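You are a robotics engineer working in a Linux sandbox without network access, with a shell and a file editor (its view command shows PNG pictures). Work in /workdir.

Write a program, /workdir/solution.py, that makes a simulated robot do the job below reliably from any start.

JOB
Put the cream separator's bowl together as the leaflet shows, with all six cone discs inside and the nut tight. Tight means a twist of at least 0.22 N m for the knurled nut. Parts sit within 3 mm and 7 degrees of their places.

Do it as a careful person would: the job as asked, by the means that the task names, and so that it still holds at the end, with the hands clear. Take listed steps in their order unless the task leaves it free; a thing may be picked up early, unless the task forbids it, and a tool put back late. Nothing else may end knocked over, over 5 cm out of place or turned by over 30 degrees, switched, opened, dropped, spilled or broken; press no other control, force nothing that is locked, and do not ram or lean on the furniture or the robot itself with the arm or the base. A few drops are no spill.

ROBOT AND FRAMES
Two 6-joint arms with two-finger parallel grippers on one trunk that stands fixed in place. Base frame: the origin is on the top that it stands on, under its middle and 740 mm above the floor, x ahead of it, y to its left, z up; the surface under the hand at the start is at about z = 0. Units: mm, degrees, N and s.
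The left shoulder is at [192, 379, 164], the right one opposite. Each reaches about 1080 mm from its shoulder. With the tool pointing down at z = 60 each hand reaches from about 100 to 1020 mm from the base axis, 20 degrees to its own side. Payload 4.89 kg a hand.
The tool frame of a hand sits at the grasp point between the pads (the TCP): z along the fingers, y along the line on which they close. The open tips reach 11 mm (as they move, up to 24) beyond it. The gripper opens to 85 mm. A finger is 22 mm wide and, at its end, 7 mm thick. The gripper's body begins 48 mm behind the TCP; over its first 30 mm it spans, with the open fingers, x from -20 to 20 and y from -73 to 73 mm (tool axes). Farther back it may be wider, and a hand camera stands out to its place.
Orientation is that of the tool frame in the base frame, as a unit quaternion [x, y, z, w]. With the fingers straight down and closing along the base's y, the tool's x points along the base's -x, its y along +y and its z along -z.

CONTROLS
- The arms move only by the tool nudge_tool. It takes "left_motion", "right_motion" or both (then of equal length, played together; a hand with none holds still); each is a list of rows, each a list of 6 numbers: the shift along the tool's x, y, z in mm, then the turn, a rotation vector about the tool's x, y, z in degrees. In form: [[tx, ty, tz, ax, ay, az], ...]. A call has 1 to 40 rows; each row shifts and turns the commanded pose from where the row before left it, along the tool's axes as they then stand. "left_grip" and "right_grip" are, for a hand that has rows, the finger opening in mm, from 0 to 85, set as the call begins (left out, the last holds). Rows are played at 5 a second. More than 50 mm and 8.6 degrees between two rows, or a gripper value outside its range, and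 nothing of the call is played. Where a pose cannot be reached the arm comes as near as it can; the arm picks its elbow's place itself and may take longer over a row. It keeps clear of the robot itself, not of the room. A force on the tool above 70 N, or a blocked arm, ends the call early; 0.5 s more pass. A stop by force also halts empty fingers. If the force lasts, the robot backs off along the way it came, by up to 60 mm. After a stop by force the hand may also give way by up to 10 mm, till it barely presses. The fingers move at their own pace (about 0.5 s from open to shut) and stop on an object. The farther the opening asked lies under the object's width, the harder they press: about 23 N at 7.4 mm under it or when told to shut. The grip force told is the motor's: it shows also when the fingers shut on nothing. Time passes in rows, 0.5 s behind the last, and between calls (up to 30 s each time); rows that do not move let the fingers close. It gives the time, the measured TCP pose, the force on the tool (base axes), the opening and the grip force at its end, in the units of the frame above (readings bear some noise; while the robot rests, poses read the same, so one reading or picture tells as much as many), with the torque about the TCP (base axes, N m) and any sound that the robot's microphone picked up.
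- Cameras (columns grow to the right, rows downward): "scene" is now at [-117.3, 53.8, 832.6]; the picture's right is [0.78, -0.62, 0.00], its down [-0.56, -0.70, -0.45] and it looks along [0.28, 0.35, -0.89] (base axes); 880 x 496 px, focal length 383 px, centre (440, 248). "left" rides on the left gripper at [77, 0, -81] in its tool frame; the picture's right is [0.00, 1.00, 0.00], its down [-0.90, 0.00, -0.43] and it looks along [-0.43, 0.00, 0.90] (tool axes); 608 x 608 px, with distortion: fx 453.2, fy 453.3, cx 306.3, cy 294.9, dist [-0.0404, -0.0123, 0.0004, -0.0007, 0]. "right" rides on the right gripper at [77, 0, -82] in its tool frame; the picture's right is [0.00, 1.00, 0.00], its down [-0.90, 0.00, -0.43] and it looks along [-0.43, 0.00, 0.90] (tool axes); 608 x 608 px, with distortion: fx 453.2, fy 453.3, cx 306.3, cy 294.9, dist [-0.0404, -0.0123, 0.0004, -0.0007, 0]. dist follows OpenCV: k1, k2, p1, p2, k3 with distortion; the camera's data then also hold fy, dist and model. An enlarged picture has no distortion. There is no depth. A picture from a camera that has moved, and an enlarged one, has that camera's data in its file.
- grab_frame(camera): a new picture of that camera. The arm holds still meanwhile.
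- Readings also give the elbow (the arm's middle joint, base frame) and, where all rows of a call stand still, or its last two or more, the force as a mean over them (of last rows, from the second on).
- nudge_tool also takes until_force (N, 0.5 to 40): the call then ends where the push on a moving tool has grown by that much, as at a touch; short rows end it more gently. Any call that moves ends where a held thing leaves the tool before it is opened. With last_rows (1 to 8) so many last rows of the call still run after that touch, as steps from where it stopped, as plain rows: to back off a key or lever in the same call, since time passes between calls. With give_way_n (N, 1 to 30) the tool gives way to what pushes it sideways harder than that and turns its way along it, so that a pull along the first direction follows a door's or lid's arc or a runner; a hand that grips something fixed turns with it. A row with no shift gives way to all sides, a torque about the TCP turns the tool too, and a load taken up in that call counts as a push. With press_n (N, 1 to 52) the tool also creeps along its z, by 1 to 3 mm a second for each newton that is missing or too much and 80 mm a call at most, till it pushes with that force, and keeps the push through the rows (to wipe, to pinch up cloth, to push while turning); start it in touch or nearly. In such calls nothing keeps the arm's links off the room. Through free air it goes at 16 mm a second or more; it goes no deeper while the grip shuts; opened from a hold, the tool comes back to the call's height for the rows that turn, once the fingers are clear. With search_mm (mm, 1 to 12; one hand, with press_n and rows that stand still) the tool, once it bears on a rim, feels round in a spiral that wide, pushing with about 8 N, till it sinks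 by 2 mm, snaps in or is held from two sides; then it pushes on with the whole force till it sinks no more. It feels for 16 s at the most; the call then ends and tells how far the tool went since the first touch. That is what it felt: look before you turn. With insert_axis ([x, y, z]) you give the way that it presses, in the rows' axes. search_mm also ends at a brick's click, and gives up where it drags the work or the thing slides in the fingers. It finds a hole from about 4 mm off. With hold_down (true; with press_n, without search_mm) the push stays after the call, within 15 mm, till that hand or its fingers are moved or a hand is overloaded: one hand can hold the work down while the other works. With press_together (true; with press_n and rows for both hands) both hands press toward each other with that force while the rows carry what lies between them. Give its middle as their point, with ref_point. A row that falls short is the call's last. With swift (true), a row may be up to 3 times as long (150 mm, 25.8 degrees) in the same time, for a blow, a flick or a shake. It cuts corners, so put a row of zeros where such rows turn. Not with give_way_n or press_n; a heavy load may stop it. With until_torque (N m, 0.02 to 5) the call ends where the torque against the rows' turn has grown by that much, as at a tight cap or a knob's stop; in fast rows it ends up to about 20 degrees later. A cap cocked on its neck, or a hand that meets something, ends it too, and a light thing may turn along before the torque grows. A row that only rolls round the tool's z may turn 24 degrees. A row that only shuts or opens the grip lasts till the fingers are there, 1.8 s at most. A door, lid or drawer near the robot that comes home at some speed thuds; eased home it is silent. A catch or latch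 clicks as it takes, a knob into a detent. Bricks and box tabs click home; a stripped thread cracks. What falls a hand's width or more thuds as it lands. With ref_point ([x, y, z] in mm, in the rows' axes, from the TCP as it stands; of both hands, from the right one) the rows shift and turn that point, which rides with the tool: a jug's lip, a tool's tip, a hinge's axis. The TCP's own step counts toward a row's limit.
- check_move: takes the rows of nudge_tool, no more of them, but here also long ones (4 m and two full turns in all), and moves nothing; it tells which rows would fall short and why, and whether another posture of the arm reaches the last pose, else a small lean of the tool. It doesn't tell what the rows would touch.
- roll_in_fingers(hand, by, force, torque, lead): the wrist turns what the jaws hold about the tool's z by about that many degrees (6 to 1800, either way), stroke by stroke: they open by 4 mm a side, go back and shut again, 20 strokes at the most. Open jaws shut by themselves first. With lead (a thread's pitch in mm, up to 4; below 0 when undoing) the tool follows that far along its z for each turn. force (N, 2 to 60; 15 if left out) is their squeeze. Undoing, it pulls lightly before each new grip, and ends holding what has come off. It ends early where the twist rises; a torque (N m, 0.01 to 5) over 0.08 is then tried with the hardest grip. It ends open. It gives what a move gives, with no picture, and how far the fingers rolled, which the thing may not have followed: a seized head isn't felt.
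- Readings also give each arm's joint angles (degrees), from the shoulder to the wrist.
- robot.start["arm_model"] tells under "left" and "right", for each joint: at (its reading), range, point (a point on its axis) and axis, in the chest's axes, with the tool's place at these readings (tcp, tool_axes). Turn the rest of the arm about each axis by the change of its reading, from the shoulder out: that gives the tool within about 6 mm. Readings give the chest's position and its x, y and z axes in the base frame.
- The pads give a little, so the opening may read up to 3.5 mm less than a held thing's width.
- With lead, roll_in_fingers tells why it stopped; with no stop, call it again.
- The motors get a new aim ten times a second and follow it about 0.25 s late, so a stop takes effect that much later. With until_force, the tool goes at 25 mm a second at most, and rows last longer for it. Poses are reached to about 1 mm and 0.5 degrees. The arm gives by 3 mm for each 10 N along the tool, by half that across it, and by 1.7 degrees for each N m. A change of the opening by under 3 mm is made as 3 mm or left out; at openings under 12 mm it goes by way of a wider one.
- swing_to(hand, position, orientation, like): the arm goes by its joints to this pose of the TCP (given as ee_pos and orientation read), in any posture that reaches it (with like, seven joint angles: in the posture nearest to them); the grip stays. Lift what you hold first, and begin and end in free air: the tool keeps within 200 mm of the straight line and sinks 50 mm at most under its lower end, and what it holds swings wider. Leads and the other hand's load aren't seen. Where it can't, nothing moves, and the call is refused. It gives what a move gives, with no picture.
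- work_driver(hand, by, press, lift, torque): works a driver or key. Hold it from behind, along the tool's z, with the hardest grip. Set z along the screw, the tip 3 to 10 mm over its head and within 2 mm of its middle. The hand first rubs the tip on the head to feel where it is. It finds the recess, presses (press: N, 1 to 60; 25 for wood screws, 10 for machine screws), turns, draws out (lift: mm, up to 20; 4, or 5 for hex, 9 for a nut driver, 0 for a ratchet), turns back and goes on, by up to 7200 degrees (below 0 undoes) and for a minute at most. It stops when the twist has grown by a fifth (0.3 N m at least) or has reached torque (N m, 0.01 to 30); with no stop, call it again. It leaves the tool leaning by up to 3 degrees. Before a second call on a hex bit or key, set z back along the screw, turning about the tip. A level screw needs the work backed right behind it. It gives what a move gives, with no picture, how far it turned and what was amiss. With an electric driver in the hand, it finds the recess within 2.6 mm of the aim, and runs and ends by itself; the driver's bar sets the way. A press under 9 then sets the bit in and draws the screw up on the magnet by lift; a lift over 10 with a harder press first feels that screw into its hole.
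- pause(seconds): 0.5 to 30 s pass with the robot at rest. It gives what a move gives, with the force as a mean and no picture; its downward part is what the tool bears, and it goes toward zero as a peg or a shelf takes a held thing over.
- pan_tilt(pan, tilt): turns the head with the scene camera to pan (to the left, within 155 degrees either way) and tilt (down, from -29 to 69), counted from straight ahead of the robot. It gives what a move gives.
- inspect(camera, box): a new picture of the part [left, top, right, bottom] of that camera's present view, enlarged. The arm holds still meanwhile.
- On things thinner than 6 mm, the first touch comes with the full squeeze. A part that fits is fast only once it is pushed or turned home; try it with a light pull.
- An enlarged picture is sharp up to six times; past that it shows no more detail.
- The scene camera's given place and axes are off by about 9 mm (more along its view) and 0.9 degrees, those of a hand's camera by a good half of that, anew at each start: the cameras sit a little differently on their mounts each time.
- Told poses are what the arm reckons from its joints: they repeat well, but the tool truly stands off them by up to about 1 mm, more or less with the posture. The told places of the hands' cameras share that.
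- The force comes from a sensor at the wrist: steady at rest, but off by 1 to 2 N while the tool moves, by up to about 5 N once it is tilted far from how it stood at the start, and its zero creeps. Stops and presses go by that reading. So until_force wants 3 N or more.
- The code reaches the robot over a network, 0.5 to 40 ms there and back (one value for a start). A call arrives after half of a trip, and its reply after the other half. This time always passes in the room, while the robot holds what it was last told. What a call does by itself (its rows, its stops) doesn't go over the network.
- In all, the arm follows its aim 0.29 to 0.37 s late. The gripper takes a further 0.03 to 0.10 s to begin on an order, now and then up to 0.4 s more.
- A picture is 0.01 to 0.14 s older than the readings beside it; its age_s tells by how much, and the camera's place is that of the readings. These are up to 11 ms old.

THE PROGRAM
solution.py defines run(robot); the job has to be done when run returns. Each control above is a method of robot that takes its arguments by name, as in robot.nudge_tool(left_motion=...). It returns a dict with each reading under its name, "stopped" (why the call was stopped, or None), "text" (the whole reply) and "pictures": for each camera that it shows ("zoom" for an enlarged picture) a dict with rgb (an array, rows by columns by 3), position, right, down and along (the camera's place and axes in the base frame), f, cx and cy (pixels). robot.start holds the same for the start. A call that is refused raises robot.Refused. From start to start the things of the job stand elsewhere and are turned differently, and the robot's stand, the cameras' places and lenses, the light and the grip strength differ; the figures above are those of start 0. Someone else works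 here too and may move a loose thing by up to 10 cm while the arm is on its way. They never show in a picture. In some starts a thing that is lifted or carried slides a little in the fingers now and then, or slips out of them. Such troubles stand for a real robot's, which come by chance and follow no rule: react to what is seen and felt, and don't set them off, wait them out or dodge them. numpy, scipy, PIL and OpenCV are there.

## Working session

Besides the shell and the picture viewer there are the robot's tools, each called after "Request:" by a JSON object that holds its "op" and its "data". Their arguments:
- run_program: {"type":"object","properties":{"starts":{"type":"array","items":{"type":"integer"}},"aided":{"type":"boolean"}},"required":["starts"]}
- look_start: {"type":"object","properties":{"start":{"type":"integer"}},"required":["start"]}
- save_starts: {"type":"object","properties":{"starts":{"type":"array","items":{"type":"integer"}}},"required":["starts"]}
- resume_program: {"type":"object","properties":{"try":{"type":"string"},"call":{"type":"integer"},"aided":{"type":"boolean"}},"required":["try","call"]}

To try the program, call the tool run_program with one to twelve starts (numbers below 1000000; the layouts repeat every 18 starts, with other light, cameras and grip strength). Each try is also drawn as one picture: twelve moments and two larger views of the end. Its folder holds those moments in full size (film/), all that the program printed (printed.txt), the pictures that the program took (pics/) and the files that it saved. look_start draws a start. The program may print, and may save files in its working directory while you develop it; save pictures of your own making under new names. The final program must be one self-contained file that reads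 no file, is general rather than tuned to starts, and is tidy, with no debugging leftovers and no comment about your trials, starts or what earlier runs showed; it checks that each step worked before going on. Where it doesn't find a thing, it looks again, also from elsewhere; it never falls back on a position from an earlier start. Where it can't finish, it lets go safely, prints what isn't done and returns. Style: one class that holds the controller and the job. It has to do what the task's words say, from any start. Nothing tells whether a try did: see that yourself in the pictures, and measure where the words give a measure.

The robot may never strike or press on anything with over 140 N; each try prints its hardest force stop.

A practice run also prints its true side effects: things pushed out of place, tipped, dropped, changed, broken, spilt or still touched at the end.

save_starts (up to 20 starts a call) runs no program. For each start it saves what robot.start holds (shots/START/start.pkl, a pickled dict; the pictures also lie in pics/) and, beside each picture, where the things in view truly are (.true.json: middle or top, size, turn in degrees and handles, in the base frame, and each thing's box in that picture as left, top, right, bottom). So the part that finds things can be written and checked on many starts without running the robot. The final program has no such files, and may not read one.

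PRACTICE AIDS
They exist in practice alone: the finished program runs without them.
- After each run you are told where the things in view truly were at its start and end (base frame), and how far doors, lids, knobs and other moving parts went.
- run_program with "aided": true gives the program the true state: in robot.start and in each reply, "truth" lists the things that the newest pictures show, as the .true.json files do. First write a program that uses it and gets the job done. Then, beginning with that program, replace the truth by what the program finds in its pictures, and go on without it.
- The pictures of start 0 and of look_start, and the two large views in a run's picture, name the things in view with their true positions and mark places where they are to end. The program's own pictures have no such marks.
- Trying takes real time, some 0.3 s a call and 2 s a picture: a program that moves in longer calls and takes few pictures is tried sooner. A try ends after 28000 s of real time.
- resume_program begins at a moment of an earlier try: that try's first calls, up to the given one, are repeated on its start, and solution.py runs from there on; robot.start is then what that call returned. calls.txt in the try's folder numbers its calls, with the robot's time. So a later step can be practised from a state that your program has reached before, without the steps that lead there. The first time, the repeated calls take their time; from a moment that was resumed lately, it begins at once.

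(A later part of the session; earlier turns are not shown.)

```bash
cd /workdir && cat src/p2_vision.py
```

```text
# ----------------------------------------------------------------------------------------------------- the parts

CELL = 0.25   # grain of the parts' cross sections


def turned_part(name, colour, section, rims, face, limbs=(), hexagons=(), tilts=(0, -15, -25), rests=(0,),
                reversible=False, **grip):
    """A part with its cross section (radius, height), of whose corners the rims show as circles and the limbs as
    outlines up to the next corner. Hexagons are (apothem, height); face is a circle that shows the colour."""
    solid = np.zeros((int(110 / CELL), int(45 / CELL)), np.uint8)
    cv2.fillPoly(solid, [np.round(np.array(section) / CELL).astype(np.int32)], 1)
    radius, height = np.max(section, axis=0)
    bulk = [(np.nonzero(solid[int(low / CELL):])[1].max() * CELL, low + height / 4) for low in height * np.arange(4) / 4]
    return Record(name=name, colour=colour, face=face, hexagons=hexagons, radius=radius, height=height, bulk=bulk,
                  section=np.array(section),
                  rims=[section[i] for i in rims], limbs=[(section[i], section[i + 1]) for i in limbs],
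                  solid=cv2.erode(solid, np.ones((3, 3), np.uint8)), tilts=tilts, rests=rests, reversible=reversible, **grip)


# Handling: a part is taken at its point `hold`, where it is `width` thick, `depth` back from the fingertips and with
# the tool at one of the `tilts`. `rests` are the heights at which it may wait on the bench.
BASE = turned_part(
    'base', 'steel', [(0, 0), (43, 0), (43, 13.8), (33.5, 14), (33.5, 19), (31.3, 24), (5.8, 24), (5.8, 101.5),
                      (5, 103), (0, 103)], rims=[2, 3, 5, 8], limbs=[6], face=(20, 24),
    hold=(0, 0, 60), depth=12, width=12)
RING = turned_part(
    'sealing ring', 'red', [(34.1, 0), (42, 0), (42, 4.4), (41.4, 5), (34.1, 5)], rims=[0, 2, 4], face=(38, 5),
    hold=(0, 38, 2.0), depth=3.2, width=8, tilts=(45,), rests=(14, 0), reversible=True)
CARRIER = turned_part(
    'disc carrier', 'brass', [(6.5, 0), (29, 0), (29, 1.4), (14.8, 17), (9.4, 17), (9.4, 45), (7.8, 49), (6.5, 49)],
    rims=[2, 3, 7], limbs=[2], hexagons=[(7.8, 49), (9.5, 17)], face=(22, 9.2),
    hold=(0, 0, 34.5), depth=12, width=19)
DISC = turned_part(
    'cone disc', 'steel', [(28, 0), (31, 0), (31, 2), (16, 19.1), (9.9, 19.1), (9.9, 16), (15, 16)],
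    rims=[2, 3], limbs=[2], hexagons=[(9.9, 19.1)], face=(23.5, 10.6),
    hold=(0, 0, 1), depth=4, width=62, rests=(27, 12, 0))
TOP_DISC = turned_part(
    'top disc', 'blue', [(28, 0), (31, 0), (31, 2), (16, 19.2), (15, 19.2), (15, 32.5), (14.5, 33), (11.7, 33),
                         (11.7, 16)], rims=[2, 5, 7], limbs=[2, 4], face=(23.5, 10.6),
    hold=(0, 0, 27), depth=6, width=30)
HOOD = turned_part(
    'hood', 'steel', [(35, 0), (42, 0), (42, 3.1), (37.8, 3.1), (37.8, 36), (20.4, 56), (20.4, 71), (19.5, 72),
                      (6.7, 72), (6.7, 67), (18, 56), (35, 35)], rims=[2, 4, 5, 6, 8], limbs=[3, 4, 5], face=(13, 72),
    hold=(0, 0, 64.5), depth=7.5, width=41)
NUT = turned_part(
    'nut', 'brass', [(6.3, 0), (17, 0.5), (17.3, 13.5), (16.4, 15), (6.3, 15)], rims=[1, 3, 4], face=(11, 15),
    hold=(0, 0, 9), depth=6, width=34, reversible=True)
PARTS = (BASE, RING, CARRIER, DISC, TOP_DISC, HOOD, NUT)

# The leaflet's steps: each part with the height of its foot in the finished bowl.
STEPS = [(RING, 14.0), (CARRIER, 24.0), *((DISC, 26.0 + 3.8 * index) for index in range(6)), (TOP_DISC, 49.0),
         (HOOD, 19.0), (NUT, 91.0)]
LEAFLET = Record(half_width=210.0, half_depth=97.0, height=265.0, lean=np.radians(30))


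def tip_reach(opening):
    """How far the fingertips stand out beyond the TCP at this opening."""
    return np.sqrt(57.0 ** 2 - (opening / 2 - 5) ** 2) - 32


def bowl_after(count):
    """The base with the parts of the first steps on it, as one part."""
    bowl = Record(**vars(BASE))
    for part, foot in STEPS[:count]:
        bowl.rims = bowl.rims + [(r, z + foot) for r, z in part.rims]
        bowl.limbs = bowl.limbs + [((r0, z0 + foot), (r1, z1 + foot)) for (r0, z0), (r1, z1) in part.limbs]
        bowl.bulk = bowl.bulk + [(r, top + foot) for r, top in part.bulk]
        bowl.solid = bowl.solid | np.roll(part.solid, round(foot / CELL), axis=0)
        bowl.hold = (0, 0, np.clip(foot + part.height + 14, bowl.hold[2], 100))
        if part is RING or part is HOOD:
            bowl.colour, bowl.face = part.colour, (part.face[0], part.face[1] + foot)
    return bowl


BOWLS = [bowl_after(count) for count in range(len(STEPS) + 1)]


def guide_of(bowl, part):
    """The bowl with only the edges of what guides a part on: the carrier's hexagon for a disc, else the spindle."""
    if part is DISC:
        return Record(**{**vars(bowl), 'rims': [(6.5, 73)], 'limbs': [], 'hexagons': [(7.8, 73), (9.5, 69)]})
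    return Record(**{**vars(bowl), 'rims': BASE.rims[-1:], 'limbs': BASE.limbs})


def with_all_edges(part):
    """The part with those edges too that show only when it doesn't stand upright."""
    corners = [tuple(corner) for corner in part.section if corner[0] > 0]
    limbs = [(low, high) for low, high in zip(corners, corners[1:]) if high[1] > low[1] + 4]
    return Record(**{**vars(part), 'rims': corners, 'limbs': limbs})


def surface_of(part):
    """The corners of a part's cross section, turned once round its axis."""
    return heading(np.arange(0, 361, 15))[:, None] * part.section[:, :1] + part.section[:, 1:] * UP


def has_fallen(pose):
    return lean_of(pose) > 20


def middle_of(part, pose):
    return apply(pose, part.height / 2 * UP)


def heights_of(part, pose):
    """The heights of a part's lowest and highest points."""
    radii, along = part.section.T
    centres, spread = pose[2, 3] + along * pose[2, 2], radii * np.hypot(*pose[2, :2])
    return (centres - spread).min(), (centres + spread).max()


def cylinders_round(part, pose):
    """Standing cylinders (x, y, radius, top) that enclose a part."""
    x, y, _ = middle_of(part, pose)
    if has_fallen(pose):
        return [(x, y, np.hypot(part.radius, part.height / 2), heights_of(part, pose)[1])]
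    return [(x, y, radius, pose[2, 3] + top) for radius, top in part.bulk]


def stand_under(part, pose):
    """Standing cylinders that enclose the board, and for a disc the peg, on which a part waits."""
    x, y, height = pose[:3, 3]
    if part.rests[0] == 0 or abs(height - part.rests[0]) > 3 or has_fallen(pose):
        return []
    return [(x, y, 62, 13), (x, y, 14, 47)] if part is DISC else [(x, y, 62, 13)]


def spheres_round(part, pose):
    """Spheres (x, y, z, radius) round the foot of a part."""
    centres = apply(pose, (part.radius - 6) * heading(np.arange(0, 360, 45)) + 8 * UP)
    return np.c_[centres, np.full(8, 12.0)]


def gap_to_leaflet(points, pose):
    """The gap to the leaflet: a board that leans back, along its pose's y, over its foot plate."""
    across, depth, height = np.moveaxis(apply(inverse(pose), points), -1, 0)
    face = height * np.sin(LEAFLET.lean) - (depth + LEAFLET.half_depth) * np.cos(LEAFLET.lean)
    return np.max([abs(across) - LEAFLET.half_width, face, depth - LEAFLET.half_depth, height - LEAFLET.height], axis=0)


# -------------------------------------------------------------------------------------------------------- vision

def make_view(picture, pose=None, tool=None, opening=None):
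    """A picture with its camera's pose and, for a hand's camera, with that hand's pose and opening."""
    if pose is None:
        pose = np.eye(4)
        pose[:3] = np.c_[picture['right'], picture['down'], picture['along'], picture['position']]
    image = picture['rgb'].astype(np.float32)
    gain = 90 / max(np.median(image), 40)
    image *= gain
    return Record(image=image, smooth=cv2.GaussianBlur(image, (0, 0), 0.8), size=np.array(image.shape[1::-1]),
                  pose=pose, f=picture['f'], centre=np.array([picture['cx'], picture['cy']]) - 0.5,
                  glare=245 * gain, tool=tool, opening=opening, fields={})


def project(view, points):
    local = (points - view.pose[:3, 3]) @ view.pose[:3, :3]
    return local[..., :2] / np.maximum(local[..., 2:], 1e-3) * view.f + view.centre


def pixels_per_mm(view, point):
    return view.f / max((point - view.pose[:3, 3]) @ view.pose[:3, 2], 1.0)


def in_picture(view, points, border=4):
    pixels = project(view, points)
    return np.all((pixels > border) & (pixels < view.size - 1 - border), axis=-1)


def pick(view, layer, points):
    """The values of a picture-sized layer where the points show."""
    pixels = np.rint(project(view, points).clip(0, view.size - 1)).astype(int)
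    return layer[pixels[..., 1], pixels[..., 0]]


def behind_spheres(eye, points, centres, radii):
    """Which points the spheres hide from the eye."""
    rays, depths, hidden = unit(points - eye), np.linalg.norm(points - eye, axis=1), np.zeros(len(points), bool)
    for centre, radius in zip(centres - eye, radii):
        along = rays @ centre
        hidden |= (centre @ centre - along ** 2 < radius ** 2) & (along > 0) & (along < depths)
    return hidden


def in_sight(view, points, solids):
    """Which points the camera sees past the solids (pairs of part and pose) and past its own fingers."""
    eye = view.pose[:3, 3]
    seen = in_picture(view, points)
    rays = points[:, None] + unit(eye - points)[:, None] * np.arange(1.0, 130, 0.8)[:, None]
    for part, pose in solids:
        local = apply(inverse(pose), rays)
        column = (np.hypot(local[..., 0], local[..., 1]) / CELL + 0.5).astype(int)
        row = np.floor(local[..., 2] / CELL + 0.5).astype(int)
        rows, columns = part.solid.shape
        seen &= ~((row > 0) & part.solid[row.clip(0, rows - 1), column.clip(0, columns - 1)]).any(axis=1)
    if view.tool is not None:
        depths = np.minimum(np.arange(60.0, 150, 2), np.linalg.norm(points - eye, axis=1)[:, None])
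        x, y, z = np.moveaxis(apply(inverse(view.tool), eye + unit(points - eye)[:, None] * depths[..., None]), -1, 0)
        out, back = abs(y) - view.opening / 2, tip_reach(view.opening) - z
        seen &= ~((abs(x) < 13) & (back > -2) & (out > -1) & (out < 10 + 0.6 * back)).any(axis=1)
    return seen


def outline(part, eye, spacing):
    """Points and tangents along a part's edges as seen from the eye, all in the part's own frame."""
    points, tangents = [], []
    for radius, height in part.rims:
        angles = np.linspace(0, 360, int(12 + 22 * np.sqrt(radius) / spacing), endpoint=False)
        points.append(radius * heading(angles) + height * UP)
        tangents.append(heading(angles + 90))
    for apothem, height in part.hexagons:
        angles, along = grid(np.arange(0, 360, 60), np.linspace(-0.45, 0.45, 2 + int(8 / spacing))).T
        points.append(apothem * (heading(angles) + along[:, None] * heading(angles + 90)) + height * UP)
        tangents.append(heading(angles + 90))
    for (r0, z0), (r1, z1) in part.limbs:
        cosine = (r0 + (r1 - r0) / (z1 - z0) * (eye[2] - z0)) / (np.hypot(*eye[:2]) + 1e-9)
        if abs(cosine) < 0.9:
            for side in heading(np.degrees(np.arctan2(eye[1], eye[0]) + np.arccos(cosine) * np.array([-1, 1]))):
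                low, high = r0 * side + z0 * UP, r1 * side + z1 * UP
                shares = np.linspace(0.15, 0.85, 2 + int((z1 - z0) / spacing / 3))[:, None]
                points.append(low + shares * (high - low))
                tangents.append(0 * shares + unit(high - low))
    return np.vstack(points), np.vstack(tangents)


def edges_in_sight(view, part, pose, others=(), spacing=1.5):
    """The visible edge points of a part, in its own frame, with their normals in the picture."""
    points, tangents = outline(part, apply(inverse(pose), view.pose[:3, 3]), spacing)
    seen = in_sight(view, apply(pose, points), [(part, pose), *others])
    points, tangents = points[seen], tangents[seen]
    along = unit(project(view, apply(pose, points + 0.1 * tangents)) - project(view, apply(pose, points)))
    return points, along[:, ::-1] * [1, -1]


def edge_field(view, blur):
    """Per pixel, the direction of the colour edge as a doubled angle, of length near 1 where it is distinct."""
    blur = max(1, round(blur))
    if blur not in view.fields:
        image = cv2.GaussianBlur(view.image, (0, 0), max(0.6, blur / 3))
        gx, gy = cv2.Scharr(image, -1, 1, 0) / 32, cv2.Scharr(image, -1, 0, 1) / 32
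        xx, yy, xy = (cv2.GaussianBlur(g.sum(axis=2), (0, 0), blur) for g in (gx * gx, gy * gy, gx * gy))
        view.fields[blur] = (xx - yy + 2j * xy) / (xx + yy + 6.0 / blur)
    return view.fields[blur]


def match(view, part, typical, poses, tolerance, others=()):
    """How well a part's edges, chosen for a typical pose, lie on edges of the picture at each of the poses."""
    points, normals = edges_in_sight(view, part, typical, others, spacing=max(1.5, 2 * tolerance))
    field = edge_field(view, tolerance * pixels_per_mm(view, typical[:3, 3]))
    wanted = (normals[:, 0] - 1j * normals[:, 1]) ** 2 / max(len(points), 1)
    return np.concatenate([pick(view, field, points @ some[:, :3, :3].transpose(0, 2, 1) + some[:, None, :3, 3]) @ wanted
                           for some in np.array_split(poses, 1 + len(poses) // 1000)]).real


def nearest_edges(view, pixels, normals, reach):
    """For each pixel, the offset along its normal to the likeliest edge, and that edge's contrast."""
    offsets = np.arange(-np.ceil(reach) - 2, np.ceil(reach) + 2.1, 0.5)
    samples = (pixels[:, None] + normals[:, None] * offsets[:, None]).astype(np.float32)
    profile = cv2.remap(view.smooth, samples, None, cv2.INTER_LINEAR, borderMode=cv2.BORDER_REPLICATE)
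    slope = np.linalg.norm(profile[:, 4:] - profile[:, :-4], axis=2) / 2
    before, here, after = slope[:, :-2], slope[:, 1:-1], slope[:, 2:]
    peaks = np.where((here >= before) & (here > after), here, 0)
    best = (np.sqrt(peaks.clip(0, 25)) * np.exp(-0.7 * (offsets[3:-3] / reach) ** 2)).argmax(axis=1)
    before, here, after, contrast = (values[np.arange(len(best)), best] for values in (before, here, after, peaks))
    shift = 0.25 * (before - after) / np.minimum(before - 2 * here + after, -1e-6)
    return offsets[3:-3][best] + shift.clip(-0.5, 0.5), contrast


def refine(view, part, pose, free, others=(), reaches=(2.0, 1.2, 0.7, 0.45, 0.45)):
    """Fits the free ones of a part's three shifts and three turns to the edges; gives its pose and the share met."""
    ways = np.eye(6)[list(free)]
    nudges = [frame(0.01 * way[:3], 0.01 * way[3:]) for way in ways]
    for reach in reaches:
        if reach >= min(1.0, reaches[0]):
            points, normals = edges_in_sight(view, part, pose, others)
        if len(points) < 25:
            return pose, 0.0
        scale = pixels_per_mm(view, pose[:3, 3])
        pixels = project(view, apply(pose, points))
        offsets, contrast = nearest_edges(view, pixels, normals, max(1.5, reach * scale))
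        slopes = np.stack([((project(view, apply(pose @ nudge, points)) - pixels) * normals).sum(axis=1) / 0.01
                           for nudge in nudges], axis=1)
        step = np.zeros(len(ways))
        for _ in range(4):
            weights = contrast / (contrast + 4) / (1 + ((offsets - slopes @ step) / max(0.6, 0.4 * reach * scale)) ** 2)
            step = np.linalg.solve(slopes.T * weights @ slopes + 0.02 * scale ** 2 * np.eye(len(ways)),
                                   slopes.T * weights @ offsets)
        pose = pose @ frame(step @ ways[:, :3], step @ ways[:, 3:])
    met = (abs(offsets - slopes @ step) < max(0.7, 0.25 * scale)) & (contrast > 2.0)
    return pose, float(met.mean())


def fit(view, part, guess, spread, others=(), pivot=(0, 0, 0)):
    """The part's best pose within spread (three shifts, two turns about the pivot) of a guess, and its support."""
    free = list(np.flatnonzero(spread))
    draws = np.random.default_rng(0).uniform(-1, 1, (3000, 5)) * spread
    draws[0] = 0
    changes = np.tile(np.eye(4), (len(draws), 1, 1))
    changes[:, :3, :3] = Rotation.from_rotvec(np.c_[draws[:, 3:], np.zeros(len(draws))], degrees=True).as_matrix()
    changes[:, :3, 3] = draws[:, :3] + pivot - changes[:, :3, :3] @ np.array(pivot, float)
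    poses = guess @ changes
    scores = match(view, part, guess, poses, 1.2, others)
    fits = [refine(view, part, pose, free, others) for pose in (guess, *poses[np.argsort(-scores)[:2]])]
    pose, support = max(fits, key=lambda result: result[1])
    if part.hexagons:
        spun = [pose @ upright((0, 0, 0), yaw) for yaw in range(-30, 30, 3)]
        pose = max(spun, key=lambda trial: match(view, part, trial, trial[None], 0.3, others)[0])
        pose, support = refine(view, part, pose, free + [5], others, reaches=(0.8, 0.5, 0.4, 0.4))
    return pose, support


def could_be(view, part, colours):
    """Which of a picture's colours could be the part's. Metal may mirror or glare."""
    red, green, blue = np.moveaxis(colours, -1, 0)
    glaring = (green > view.glare) & (blue < view.glare)
    return {'blue': blue > 1.25 * red, 'red': red > 1.9 * green, 'steel': (0.75 * blue < red) & (red < 2.0 * blue),
            'brass': (1.7 * blue < red) & (red < 1.9 * green) | glaring}[part.colour]


def has_colour(view, part, pose):
    """Whether the picture shows the part's colour where its face would be."""
    points = apply(pose, part.face[0] * heading(np.arange(0, 360, 15)) + part.face[1] * UP)
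    seen = points[in_sight(view, points, [(part, pose)])]
    return len(seen) > 0 and could_be(view, part, np.median(pick(view, view.smooth, seen), axis=0))


def likeness(view, part, pose, others=()):
    return match(view, part, pose, pose[None], 0.6, others)[0]


def points_under(view, pixels, heights):
    """The points at these heights that show at these pixels."""
    eye, rays = view.pose[:3, 3], np.c_[(pixels - view.centre) / view.f, np.ones(len(pixels))] @ view.pose[:3, :3].T
    return eye + rays * ((heights - eye[2]) / np.minimum(rays[:, 2], -0.3))[:, None]


def poses_at(places, stance=np.eye(4)):
    poses = np.tile(stance, (len(places), 1, 1))
    poses[:, :3, 3] += places
    return poses


def peaks_of(values, reach, least):
    """The flat indices of a table's local maxima, highest first."""
    peaks = np.flatnonzero((values == cv2.dilate(values, np.ones((reach, reach)))) & (values > least))
    return peaks[np.argsort(-values.flat[peaks])]


def detect(view, parts):
    """The parts that may stand upright in a picture, best first, as records of part, pose and score."""
    found = []
    for part in parts:
        extent = np.vstack([part.radius * heading(np.arange(0, 360, 45)), part.height * UP])
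        for height in part.rests:
            step = max(2.0, 3.0 * pixels_per_mm(view, points_under(view, view.centre[None], height)[0]))
            columns, rows = np.arange(0, view.size[0], step), np.arange(0, view.size[1], step)
            poses = poses_at(points_under(view, grid(columns, rows), height))
            typical = poses[len(columns) // 2 * len(rows) + len(rows) // 2]
            scores = match(view, part, typical, poses, 2.0).reshape(len(columns), len(rows))
            for pose in poses[peaks_of(scores, 11, 0.35)[:10]]:
                if in_picture(view, apply(pose, extent)).all() and has_colour(view, part, pose):
                    pose = refine(view, part, pose, (0, 1), reaches=(3.0, 2.0, 1.0, 0.7))[0]
                    doubt = 0.0 if height == part.rests[0] else 0.06
                    found.append(Record(part=part, pose=pose, score=likeness(view, part, pose) - doubt))
    return sorted(found, key=lambda thing: -thing.score)


def colour_mask(view, part):
    """Where a picture plainly shows a part's colour, and not that of the stands, the bench or the robot."""
    red, green, blue = np.moveaxis(view.smooth, -1, 0)
    plain = {'blue': blue > 1.8 * red, 'red': red > 2.2 * blue, 'steel': green > 120,
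             'brass': (green > 2 * blue) | (green > view.glare)}
    return could_be(view, part, view.smooth) & plain[part.colour]


def patches_of(view, part):
    """The places over the bench where a picture shows patches of about a part's colour and size, clearest first."""
    size = 0.75 * part.radius * pixels_per_mm(view, points_under(view, view.centre[None], 20)[0]) / 4
    mask = cv2.resize(colour_mask(view, part).astype(np.float32), None, fx=0.25, fy=0.25, interpolation=cv2.INTER_AREA)
    contrast = cv2.GaussianBlur(mask, (0, 0), size) - cv2.GaussianBlur(mask, (0, 0), 2 * size)
    rows, columns = np.unravel_index(peaks_of(contrast, 5, 0.025), contrast.shape)
    return points_under(view, 4 * np.c_[columns, rows] + 1.5, 20)


def overlap(view, part, pose):
    """How well a part's silhouette agrees with the patch of its colour in a picture, from 0 to 1."""
    corners = np.rint(project(view, apply(pose, surface_of(part))).clip(-1e4, 1e4)).astype(np.int32)
    silhouette, mask = np.zeros(view.size[::-1], np.uint8), colour_mask(view, part)
    for before, after in zip(corners, corners[1:]):
        for index in range(len(before)):
            cv2.fillConvexPoly(silhouette, np.array([before[index - 1], before[index], after[index], after[index - 1]]), 1)
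    around = cv2.dilate(silhouette, np.ones((1 + 2 * int(5 * pixels_per_mm(view, pose[:3, 3])),) * 2, np.uint8))
    return (silhouette & mask).sum() / max((silhouette | around & mask).sum(), 1)


def agreement(view, part, pose):
    """How well a picture bears a pose out by edges and colour; one that is much out of sight or afloat counts less."""
    shown = in_sight(view, apply(pose, surface_of(part).reshape(-1, 3)), ()).mean()
    afloat = max(heights_of(part, pose)[0] - 25, 0) / 100
    return (likeness(view, with_all_edges(part), pose) + overlap(view, part, pose)) / 2 * min(shown + 0.15, 1) - afloat


def slid_to(view, pose, rise):
    """The pose slid along the camera's line of sight, so that it stands this much higher."""
    ray = pose[:3, 3] - view.pose[:3, 3]
    return frame(rise * ray / ray[2]) @ pose


def fit_any_way(view, part, place):
    """The part as it may lie near a place, any way up, on the bench or on something: a record like detect's."""
    shape = with_all_edges(part)
    offsets = grid(*[np.linspace(-0.4, 0.4, 9) * part.radius] * 2, (0, 12, 26, 42))
    pixels, trials = project(view, place) + offsets[:, :2] * pixels_per_mm(view, place), []
    for lean in range(0, 91 if part.reversible else 181, 10):
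        for azimuth in np.linspace(0, 360, 1 + int(30 * np.sin(np.radians(lean))), endpoint=False):
            stance = frame(turn=lean * heading(azimuth)) @ frame(-part.height / 2 * UP)
            poses = poses_at(points_under(view, pixels, offsets[:, 2] - heights_of(part, stance)[0]), stance)
            scores = match(view, shape, poses[len(poses) // 2], poses, 2.0)
            trials.append((scores.max(), poses[scores.argmax()]))
    poses = [refine(view, shape, pose, range(5), reaches=(3.0, 3.0, 2.0, 1.2, 0.7, 0.45))[0]
             for _, pose in sorted(trials, key=lambda trial: -trial[0])[:16]]
    pose = max(poses, key=lambda pose: agreement(view, part, pose))
    lowest = heights_of(part, pose)[0]
    return Record(part=part, pose=slid_to(view, pose, -lowest * (lowest < 6)), score=agreement(view, part, pose))
```

```bash
cd /workdir && cat src/p2b_room.py src/p3_arm.py
```

```text
def bench_masks(view, cells, centres, radii):
    """Which ground cells show bare bench top and which show something else; those behind the spheres are neither."""
    shown = in_picture(view, cells)
    shown[shown] = ~behind_spheres(view.pose[:3, 3], cells[shown], centres, radii)
    colours = pick(view, view.smooth, cells)
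    bench = np.median(colours[shown & (cells[:, 0] > 0) & (np.linalg.norm(cells, axis=1) < 330)], axis=0)
    ratio = np.log((colours + 5) / (bench + 5))
    bare = (abs(ratio.mean(axis=1)) < 0.45) & (np.ptp(ratio, axis=1) < 0.2)
    return shown & bare, shown & ~bare


def find_sides(views, centres, radii):
    """The bench's four sides, from wide pictures: each one's outward normal, its offset and whether it is a wall."""
    step = 8.0
    axis = np.arange(-900, 1400, step)
    cells = grid(axis, axis, [0])
    bare, other = np.any([bench_masks(view, cells, centres, radii) for view in views], axis=0).reshape(2, len(axis), -1)
    top = cv2.morphologyEx(bare.astype(np.uint8), cv2.MORPH_OPEN, np.ones((7, 7), np.uint8))
    labels = cv2.connectedComponents(top)[1].ravel()
    top = (labels == np.bincount(labels[(labels > 0) & (np.linalg.norm(cells, axis=1) < 400)]).argmax())
    rim = cells[top & (cv2.dilate((other & ~bare).astype(np.uint8), np.ones((3, 3), np.uint8)).ravel() > 0)]

    def straightness(azimuth):
        return sum((np.histogram(rim @ normal, np.arange(-2000, 2000, 12.0))[0] ** 2.0).sum()
                   for normal in heading(azimuth + np.array([0, 90])))

    sides = []
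    for normal in heading(max(np.arange(0, 90, 0.5), key=straightness) + np.arange(0, 360, 90)):
        offsets = np.arange(*np.percentile(cells[top] @ normal, [90, 100]), 4.0)
        counts = (abs(rim @ normal - offsets[:, None]) < 10).sum(axis=1)
        offset, robot = offsets[counts.argmax()] + step / 2, max(normal @ place for place in SHOULDER.values())
        sides.append(Record(normal=normal, offset=max(offset, robot + 70),
                            wall=counts.max() >= 30 and offset > robot + 165))
    return sides


def find_leaflet(views, centres, radii):
    """The pose of the standing leaflet, a bright sheet with bare bench along its foot, and how well it fits."""
    across, rise = grid(np.linspace(-0.93, 0.93, 9), [0.06, 0.25, 0.5, 0.75, 0.94]).T
    beside, low = grid([-1.08, 1.08], [0.03, 0.12, 0.22, 0.32]).T
    across, rise = np.r_[across, beside, np.linspace(-0.95, 0.95, 10)], np.r_[rise, low, np.full(10, -0.05)]
    heights = rise * LEAFLET.height
    marks = np.c_[across * LEAFLET.half_width, heights * np.tan(LEAFLET.lean) - LEAFLET.half_depth, heights]
    paper = (abs(across) < 1) & (rise > 0)
    layers = []
    for view in views:
        rays = np.c_[(grid(*map(np.arange, view.size)) - view.centre) / view.f, np.ones(view.size.prod())]
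        hidden = behind_spheres(np.zeros(3), 5000 * rays[::4], apply(inverse(view.pose), centres), radii).repeat(4)
        brightness = np.log(cv2.medianBlur(view.smooth.min(axis=2), 5) + 5)
        bench = np.median(pick(view, brightness, grid(np.arange(80, 400, 20), np.arange(-100, 250, 20), [0])))
        layers.append((2 * (brightness - bench - 0.6)).clip(-1, 1) * ~hidden.reshape(view.size).T)

    def scores(trials):
        facing = heading(trials[:, 2])[:, None]
        points = marks[:, :1] * facing + marks[:, 1:2] * np.cross(UP, facing) + marks[:, 2:] * UP
        points[..., :2] += trials[:, None, :2]
        values = np.mean([pick(view, layer, points) * in_picture(view, points) for view, layer in zip(views, layers)], 0)
        return (values[:, paper].mean(axis=1) - values[:, ~paper].mean(axis=1)) / 2

    trials = grid(np.arange(0, 900, 16), np.arange(-500, 700, 16), np.arange(-30, 31, 5))
    trials[:, 2] += np.degrees(np.arctan2(trials[:, 1], trials[:, 0]))
    trials = np.vstack([trials - [0, 0, turn] for turn in (90, 150)])
    best = trials[np.concatenate([scores(some) for some in np.array_split(trials, 20)]).argmax()]
    trials = best + grid(np.arange(-20, 21, 4), np.arange(-20, 21, 4), np.arange(-6, 7))
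    values = scores(trials)
    x, y, yaw = trials[values > values.max() - 0.01].mean(axis=0)
    return upright((x, y, 0), yaw), values.max()


# ------------------------------------------------------------------------------------------------------ the arms

HANDS = ('right', 'left')
SIDE = {'right': 1.0, 'left': -1.0}
OTHER = {'right': 'left', 'left': 'right'}
SHOULDER = {hand: np.array([60.0, -420.0 * SIDE[hand], 164.0]) for hand in HANDS}
UPPER_ARM, FOREARM, WRIST_OFFSET, WRIST_LINK, HAND_LENGTH = 425.0, 392.0, 134.0, 100.0, 242.0
JOINT_LOW = np.array([-166.0, -90.0, 14.0, -60.0, 30.0, -168.0])
JOINT_HIGH = np.array([166.0, 105.0, 158.0, 265.0, 150.0, 168.0])
JOINT_LEVER = np.array([9.0, 9.0, 7.0, 4.0, 4.0, 1.5])   # about how many mm the hand goes for a degree
CAMERA_MOUNT = frame((77, 0, -81.4), (0, -25.5, 0)) @ frame(turn=(0, 0, 90))

# What the robot keeps its arms off: standing cylinders (x, y, radius, top), and spheres up the head's mast.
MAST_FOOT = [(0, 0, 60, 45), (0, 0, 42, 125)]
MAST = np.vstack([np.linspace((0, 0, 110, 24), (-160, 0, 800, 22), 28), [(-140, 0, 830, 90)]])
COLUMN = {hand: [(*SHOULDER[hand][:2], radius, top) for radius, top in ((106, 60), (81, 200), (62, 235))]
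          for hand in HANDS}
BODY = MAST_FOOT + COLUMN['right'] + COLUMN['left']

# Where the groups begin in the list of an arm's spheres.
FOREARM_FROM, WRIST_FROM, HAND_FROM, FINGERS_FROM = 16, 24, 38, 42


def pointing_down(position, yaw, tilt=0.0):
    """A tool pose whose camera looks toward the azimuth yaw; tilt leans the camera over the fingertips."""
    return upright(position, yaw) @ frame(turn=(0, 180 + tilt, 0))


def solve_mount(tools, sightings):
    """A camera's pose on its hand, from where it saw one point of the bench top at each of the tool's poses.
    Also gives that point and the mean error."""
    def errors(unknown):
        mount = CAMERA_MOUNT @ frame(unknown[:3], unknown[3:6])
        misses = np.array([apply(inverse(tool @ mount), unknown[6:]) for tool in tools]) - sightings
        return misses - 0.6 * unit(sightings) * (misses * unit(sightings)).sum(axis=1, keepdims=True)

    prior = np.r_[np.full(3, 0.05), np.full(3, 0.5), 0, 0, 3.0]
    guess = np.r_[np.zeros(6), apply(tools[0] @ CAMERA_MOUNT, sightings[0])]
    unknown = least_squares(lambda unknown: np.r_[errors(unknown).ravel(), prior * unknown], guess).x
    return CAMERA_MOUNT @ frame(unknown[:3], unknown[3:6]), unknown[6:], np.linalg.norm(errors(unknown), axis=1).mean()


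def grip_on(part, yaw, tilt):
    """The tool's pose in the frame of a part that it holds. Tilted fingers take it near their lower corner."""
    shift = ((11 - part.depth) * np.clip(tilt / 45, -1, 1), 0, part.depth - tip_reach(part.width))
    return upright((0, 0, 0), yaw) @ pointing_down(part.hold, 0, tilt) @ frame(shift)


def tilt_of(tool):
    """How far a tool leans its camera over the fingertips."""
    return np.degrees(np.arcsin(tool[2, 0]))


def lowest_tip(tool, opening):
    """The height of the fingertips' lowest corner."""
    return apply(tool, grid([-11, 11], [-opening / 2 - 7, opening / 2 + 7], [tip_reach(opening)]))[:, 2].min()


def linkage(hand, joints):
    """The joints' places and axes and the tool's poses, for rows of six joint angles."""
    swing, lift, bend, pitch, roll, spin = np.radians(np.atleast_2d(joints)).T[:, :, None]
    out = heading(np.degrees(SIDE[hand] * swing[:, 0]))
    inward = SIDE[hand] * np.cross(UP, out)
    elbow = SHOULDER[hand] + UPPER_ARM * (np.sin(lift) * out + np.cos(lift) * UP)
    wrist = elbow + FOREARM * (np.sin(lift + bend) * out + np.cos(lift + bend) * UP)
    droop = lift + bend - pitch
    link = np.cos(droop) * out - np.sin(droop) * UP
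    z = np.cos(roll) * inward - np.sin(roll) * (np.sin(droop) * out + np.cos(droop) * UP)
    x = -np.cos(spin) * link - SIDE[hand] * np.sin(spin) * np.cross(z, link)
    knuckle = wrist + WRIST_OFFSET * inward + WRIST_LINK * link
    tool = np.tile(np.eye(4), (len(out), 1, 1))
    tool[:, :3] = np.stack([x, np.cross(z, x), z, knuckle + HAND_LENGTH * z], axis=-1)
    return Record(inward=inward, elbow=elbow, wrist=wrist, link=link, knuckle=knuckle, tool=tool,
                  reach=((knuckle - SHOULDER[hand]) * out).sum(axis=1))


def joints_for(hand, tool):
    """The elbow-up joint angles that reach a tool pose, or NaNs."""
    x, y, z, position = tool[:3].T
    knuckle = position - HAND_LENGTH * z - SHOULDER[hand]
    with np.errstate(invalid='ignore'):
        swing = SIDE[hand] * np.arctan2(knuckle[1], knuckle[0]) - np.arcsin(WRIST_OFFSET / np.hypot(*knuckle[:2]))
        out = heading(np.degrees(SIDE[hand] * swing))
        inward = SIDE[hand] * np.cross(UP, out)
        link = unit(SIDE[hand] * np.cross(z, inward))
        wrist = knuckle - WRIST_LINK * link
        ahead, above = wrist @ out, wrist[2]
        bend = np.arccos((ahead ** 2 + above ** 2 - UPPER_ARM ** 2 - FOREARM ** 2) / (2 * UPPER_ARM * FOREARM))
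        lift = np.arctan2(ahead, above) - np.arctan2(FOREARM * np.sin(bend), UPPER_ARM + FOREARM * np.cos(bend))
        pitch = lift + bend - np.arctan2(-link[2], link @ out)
        spin = SIDE[hand] * np.arctan2(y @ link, -x @ link)
        return np.degrees([wrap(swing, 2 * np.pi), lift, bend, pitch, np.arccos(z @ inward), spin])


def spin_of(hand, tool):
    """How far the wrist is rolled from its middle at a tool pose, clockwise as seen from behind the tool."""
    return SIDE[hand] * joints_for(hand, tool)[5]


def within_limits(joints):
    return np.all((joints > JOINT_LOW) & (joints < JOINT_HIGH), axis=-1)


def postures_between(start, end, stride=14.0):
    """Joint angles along the straight way between two postures, about a stride of the hand apart."""
    return np.linspace(start, end, 2 + int(np.linalg.norm((end - start) * JOINT_LEVER) / stride))


def stations_of(hand):
    """Postures to travel by and to wait in: with the hand down over the bench, or drawn up over its column."""
    places = np.random.default_rng(0).uniform((-280, -420, 170), (700, 700, 400), (950, 3))
    down = [joints_for(hand, pointing_down(place, 0)) for place in places if np.hypot(*place[:2]) < 720]
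    drawn_up = [(swing, lift, bend, lift + bend, 90, 0) for swing in range(-160, 161, 16)
                for lift, bend in ((-12, 30), (-30, 90))]
    stations = np.vstack([down, drawn_up]) * [1, 1, 1, 1, 1, 0]
    return stations[within_limits(stations) & (stations[:, 1] > -35)]


def postures_near(hand, tool, random):
    """Postures with the tool shifted and turned from a pose, at about the same height."""
    changes = random.uniform((-260, -260, 10, -100), (260, 260, 30, 100), (150, 4))
    return [joints_for(hand, upright(tool[:3, 3] + change[:3], change[3]) @ frame(-tool[:3, 3]) @ tool)
            for change in changes]


def hand_spheres(opening, load=()):
    """Spheres (x, y, z, radius) in the tool frame: camera and side box, then palm, fingers and the load's."""
    half, tip = opening / 2, tip_reach(opening)
    fingers = [(x, side * y, z, radius) for side in (-1, 1) for x, y, z, radius in (
        (-6, half + 3, tip - 5, 7), (6, half + 3, tip - 5, 7), (0, half + 7, tip - 22, 14),
        (0, half + 10, tip - 44, 19), (0, 30 + half / 2, -66, 23))]
    return np.array([(80, 0, -92, 27), (52, 0, -104, 18), (-39, 0, -80, 23), (-39, 0, -105, 23), (0, 0, -76, 32),
                     *fingers, *load], float)


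def arm_spheres(hand, joints, on_hand):
    """Centres (a row of them for each row of joint angles) and radii of spheres that enclose an arm with room."""
    arm = linkage(hand, joints)
    shoulder, inward, z = SHOULDER[hand], arm.inward, arm.tool[:, :3, 2]
    outer_wrist = arm.wrist + WRIST_OFFSET * inward
    links = [(shoulder + 110 * inward, shoulder + 160 * inward, 2, 68),
             (shoulder + 138 * inward, arm.elbow + 138 * inward, 10, 62),
             (arm.elbow + 160 * inward, arm.elbow + 10 * inward, 4, 70),
             (0.9 * arm.elbow + 0.1 * arm.wrist + 7 * inward, arm.wrist + 7 * inward, 8, 54),
             (arm.wrist - 25 * inward, outer_wrist, 5, 52),
             (outer_wrist - 25 * arm.link, arm.knuckle, 4, 52),
             (arm.knuckle - 25 * z, arm.knuckle + 135 * z, 5, 48)]
    centres = [np.linspace(start, end, count, axis=1) for start, end, count, _ in links]
    centres.append(on_hand[:, :3] @ arm.tool[:, :3, :3].transpose(0, 2, 1) + arm.tool[:, None, :3, 3])
    radii = [np.full(count, radius) for _, _, count, radius in links] + [on_hand[:, 3]]
    return np.concatenate(centres, axis=1), np.concatenate(radii)


def gap_to_spheres(centres, others, radii):
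    flat = centres.reshape(-1, 3)
    gaps = [(cdist(some, others) - radii).min(axis=1) for some in np.array_split(flat, 1 + len(flat) // 500)]
    return np.concatenate(gaps).reshape(centres.shape[:-1])


def gap_to_cylinders(centres, cylinders):
    cylinders = np.array(cylinders, float).reshape(-1, 4)
    flat = centres.reshape(-1, 3)
    beside, above = cdist(flat[:, :2], cylinders[:, :2]) - cylinders[:, 2], flat[:, 2:] - cylinders[:, 3]
    gaps = np.hypot(beside.clip(0), above.clip(0)) + np.maximum(beside, above).clip(None, 0)
    return gaps.min(axis=1, initial=1e3).reshape(centres.shape[:-1])


def gap_to_itself(centres, radii):
    """For each sphere of the wrist and hand, the gap to the links that it can fold against."""
    gaps = np.full(centres.shape[:2], 1e3)
    for first, links in ((WRIST_FROM + 9, slice(0, FOREARM_FROM - 4)), (HAND_FROM, slice(0, WRIST_FROM))):
        between = np.linalg.norm(centres[:, first:, None] - centres[:, None, links], axis=3) - radii[links] - 24
        gaps[:, first:] = between.min(axis=2)
    return gaps


def gap_to_wall(centres, side):
    """The gap to a wall, to the shelf that it may carry and, for wrist and hand, to that shelf's brackets."""
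    out, height = side.offset - centres @ side.normal, centres[..., 2]
    brackets = 0.57 * out - 0.82 * (height - 540)
    brackets[:, :WRIST_FROM] = 1e3
    return np.minimum(out - 45, np.maximum(out - 260, np.minimum(705 - height, brackets)))


def rows_between(start, end, twist):
    """Rows for nudge_tool that take the tool along the straight line between two poses."""
    change = inverse(start) @ end
    turn = turn_of(change)
    count = int(np.ceil(max(np.linalg.norm(change[:3, 3]) / 47, np.linalg.norm(turn) / twist, 1e-3)))
    return [[*(frame(turn=-turn * index / count)[:3, :3] @ change[:3, 3] / count).tolist(), *(turn / count).tolist()]
            for index in range(count)]
```

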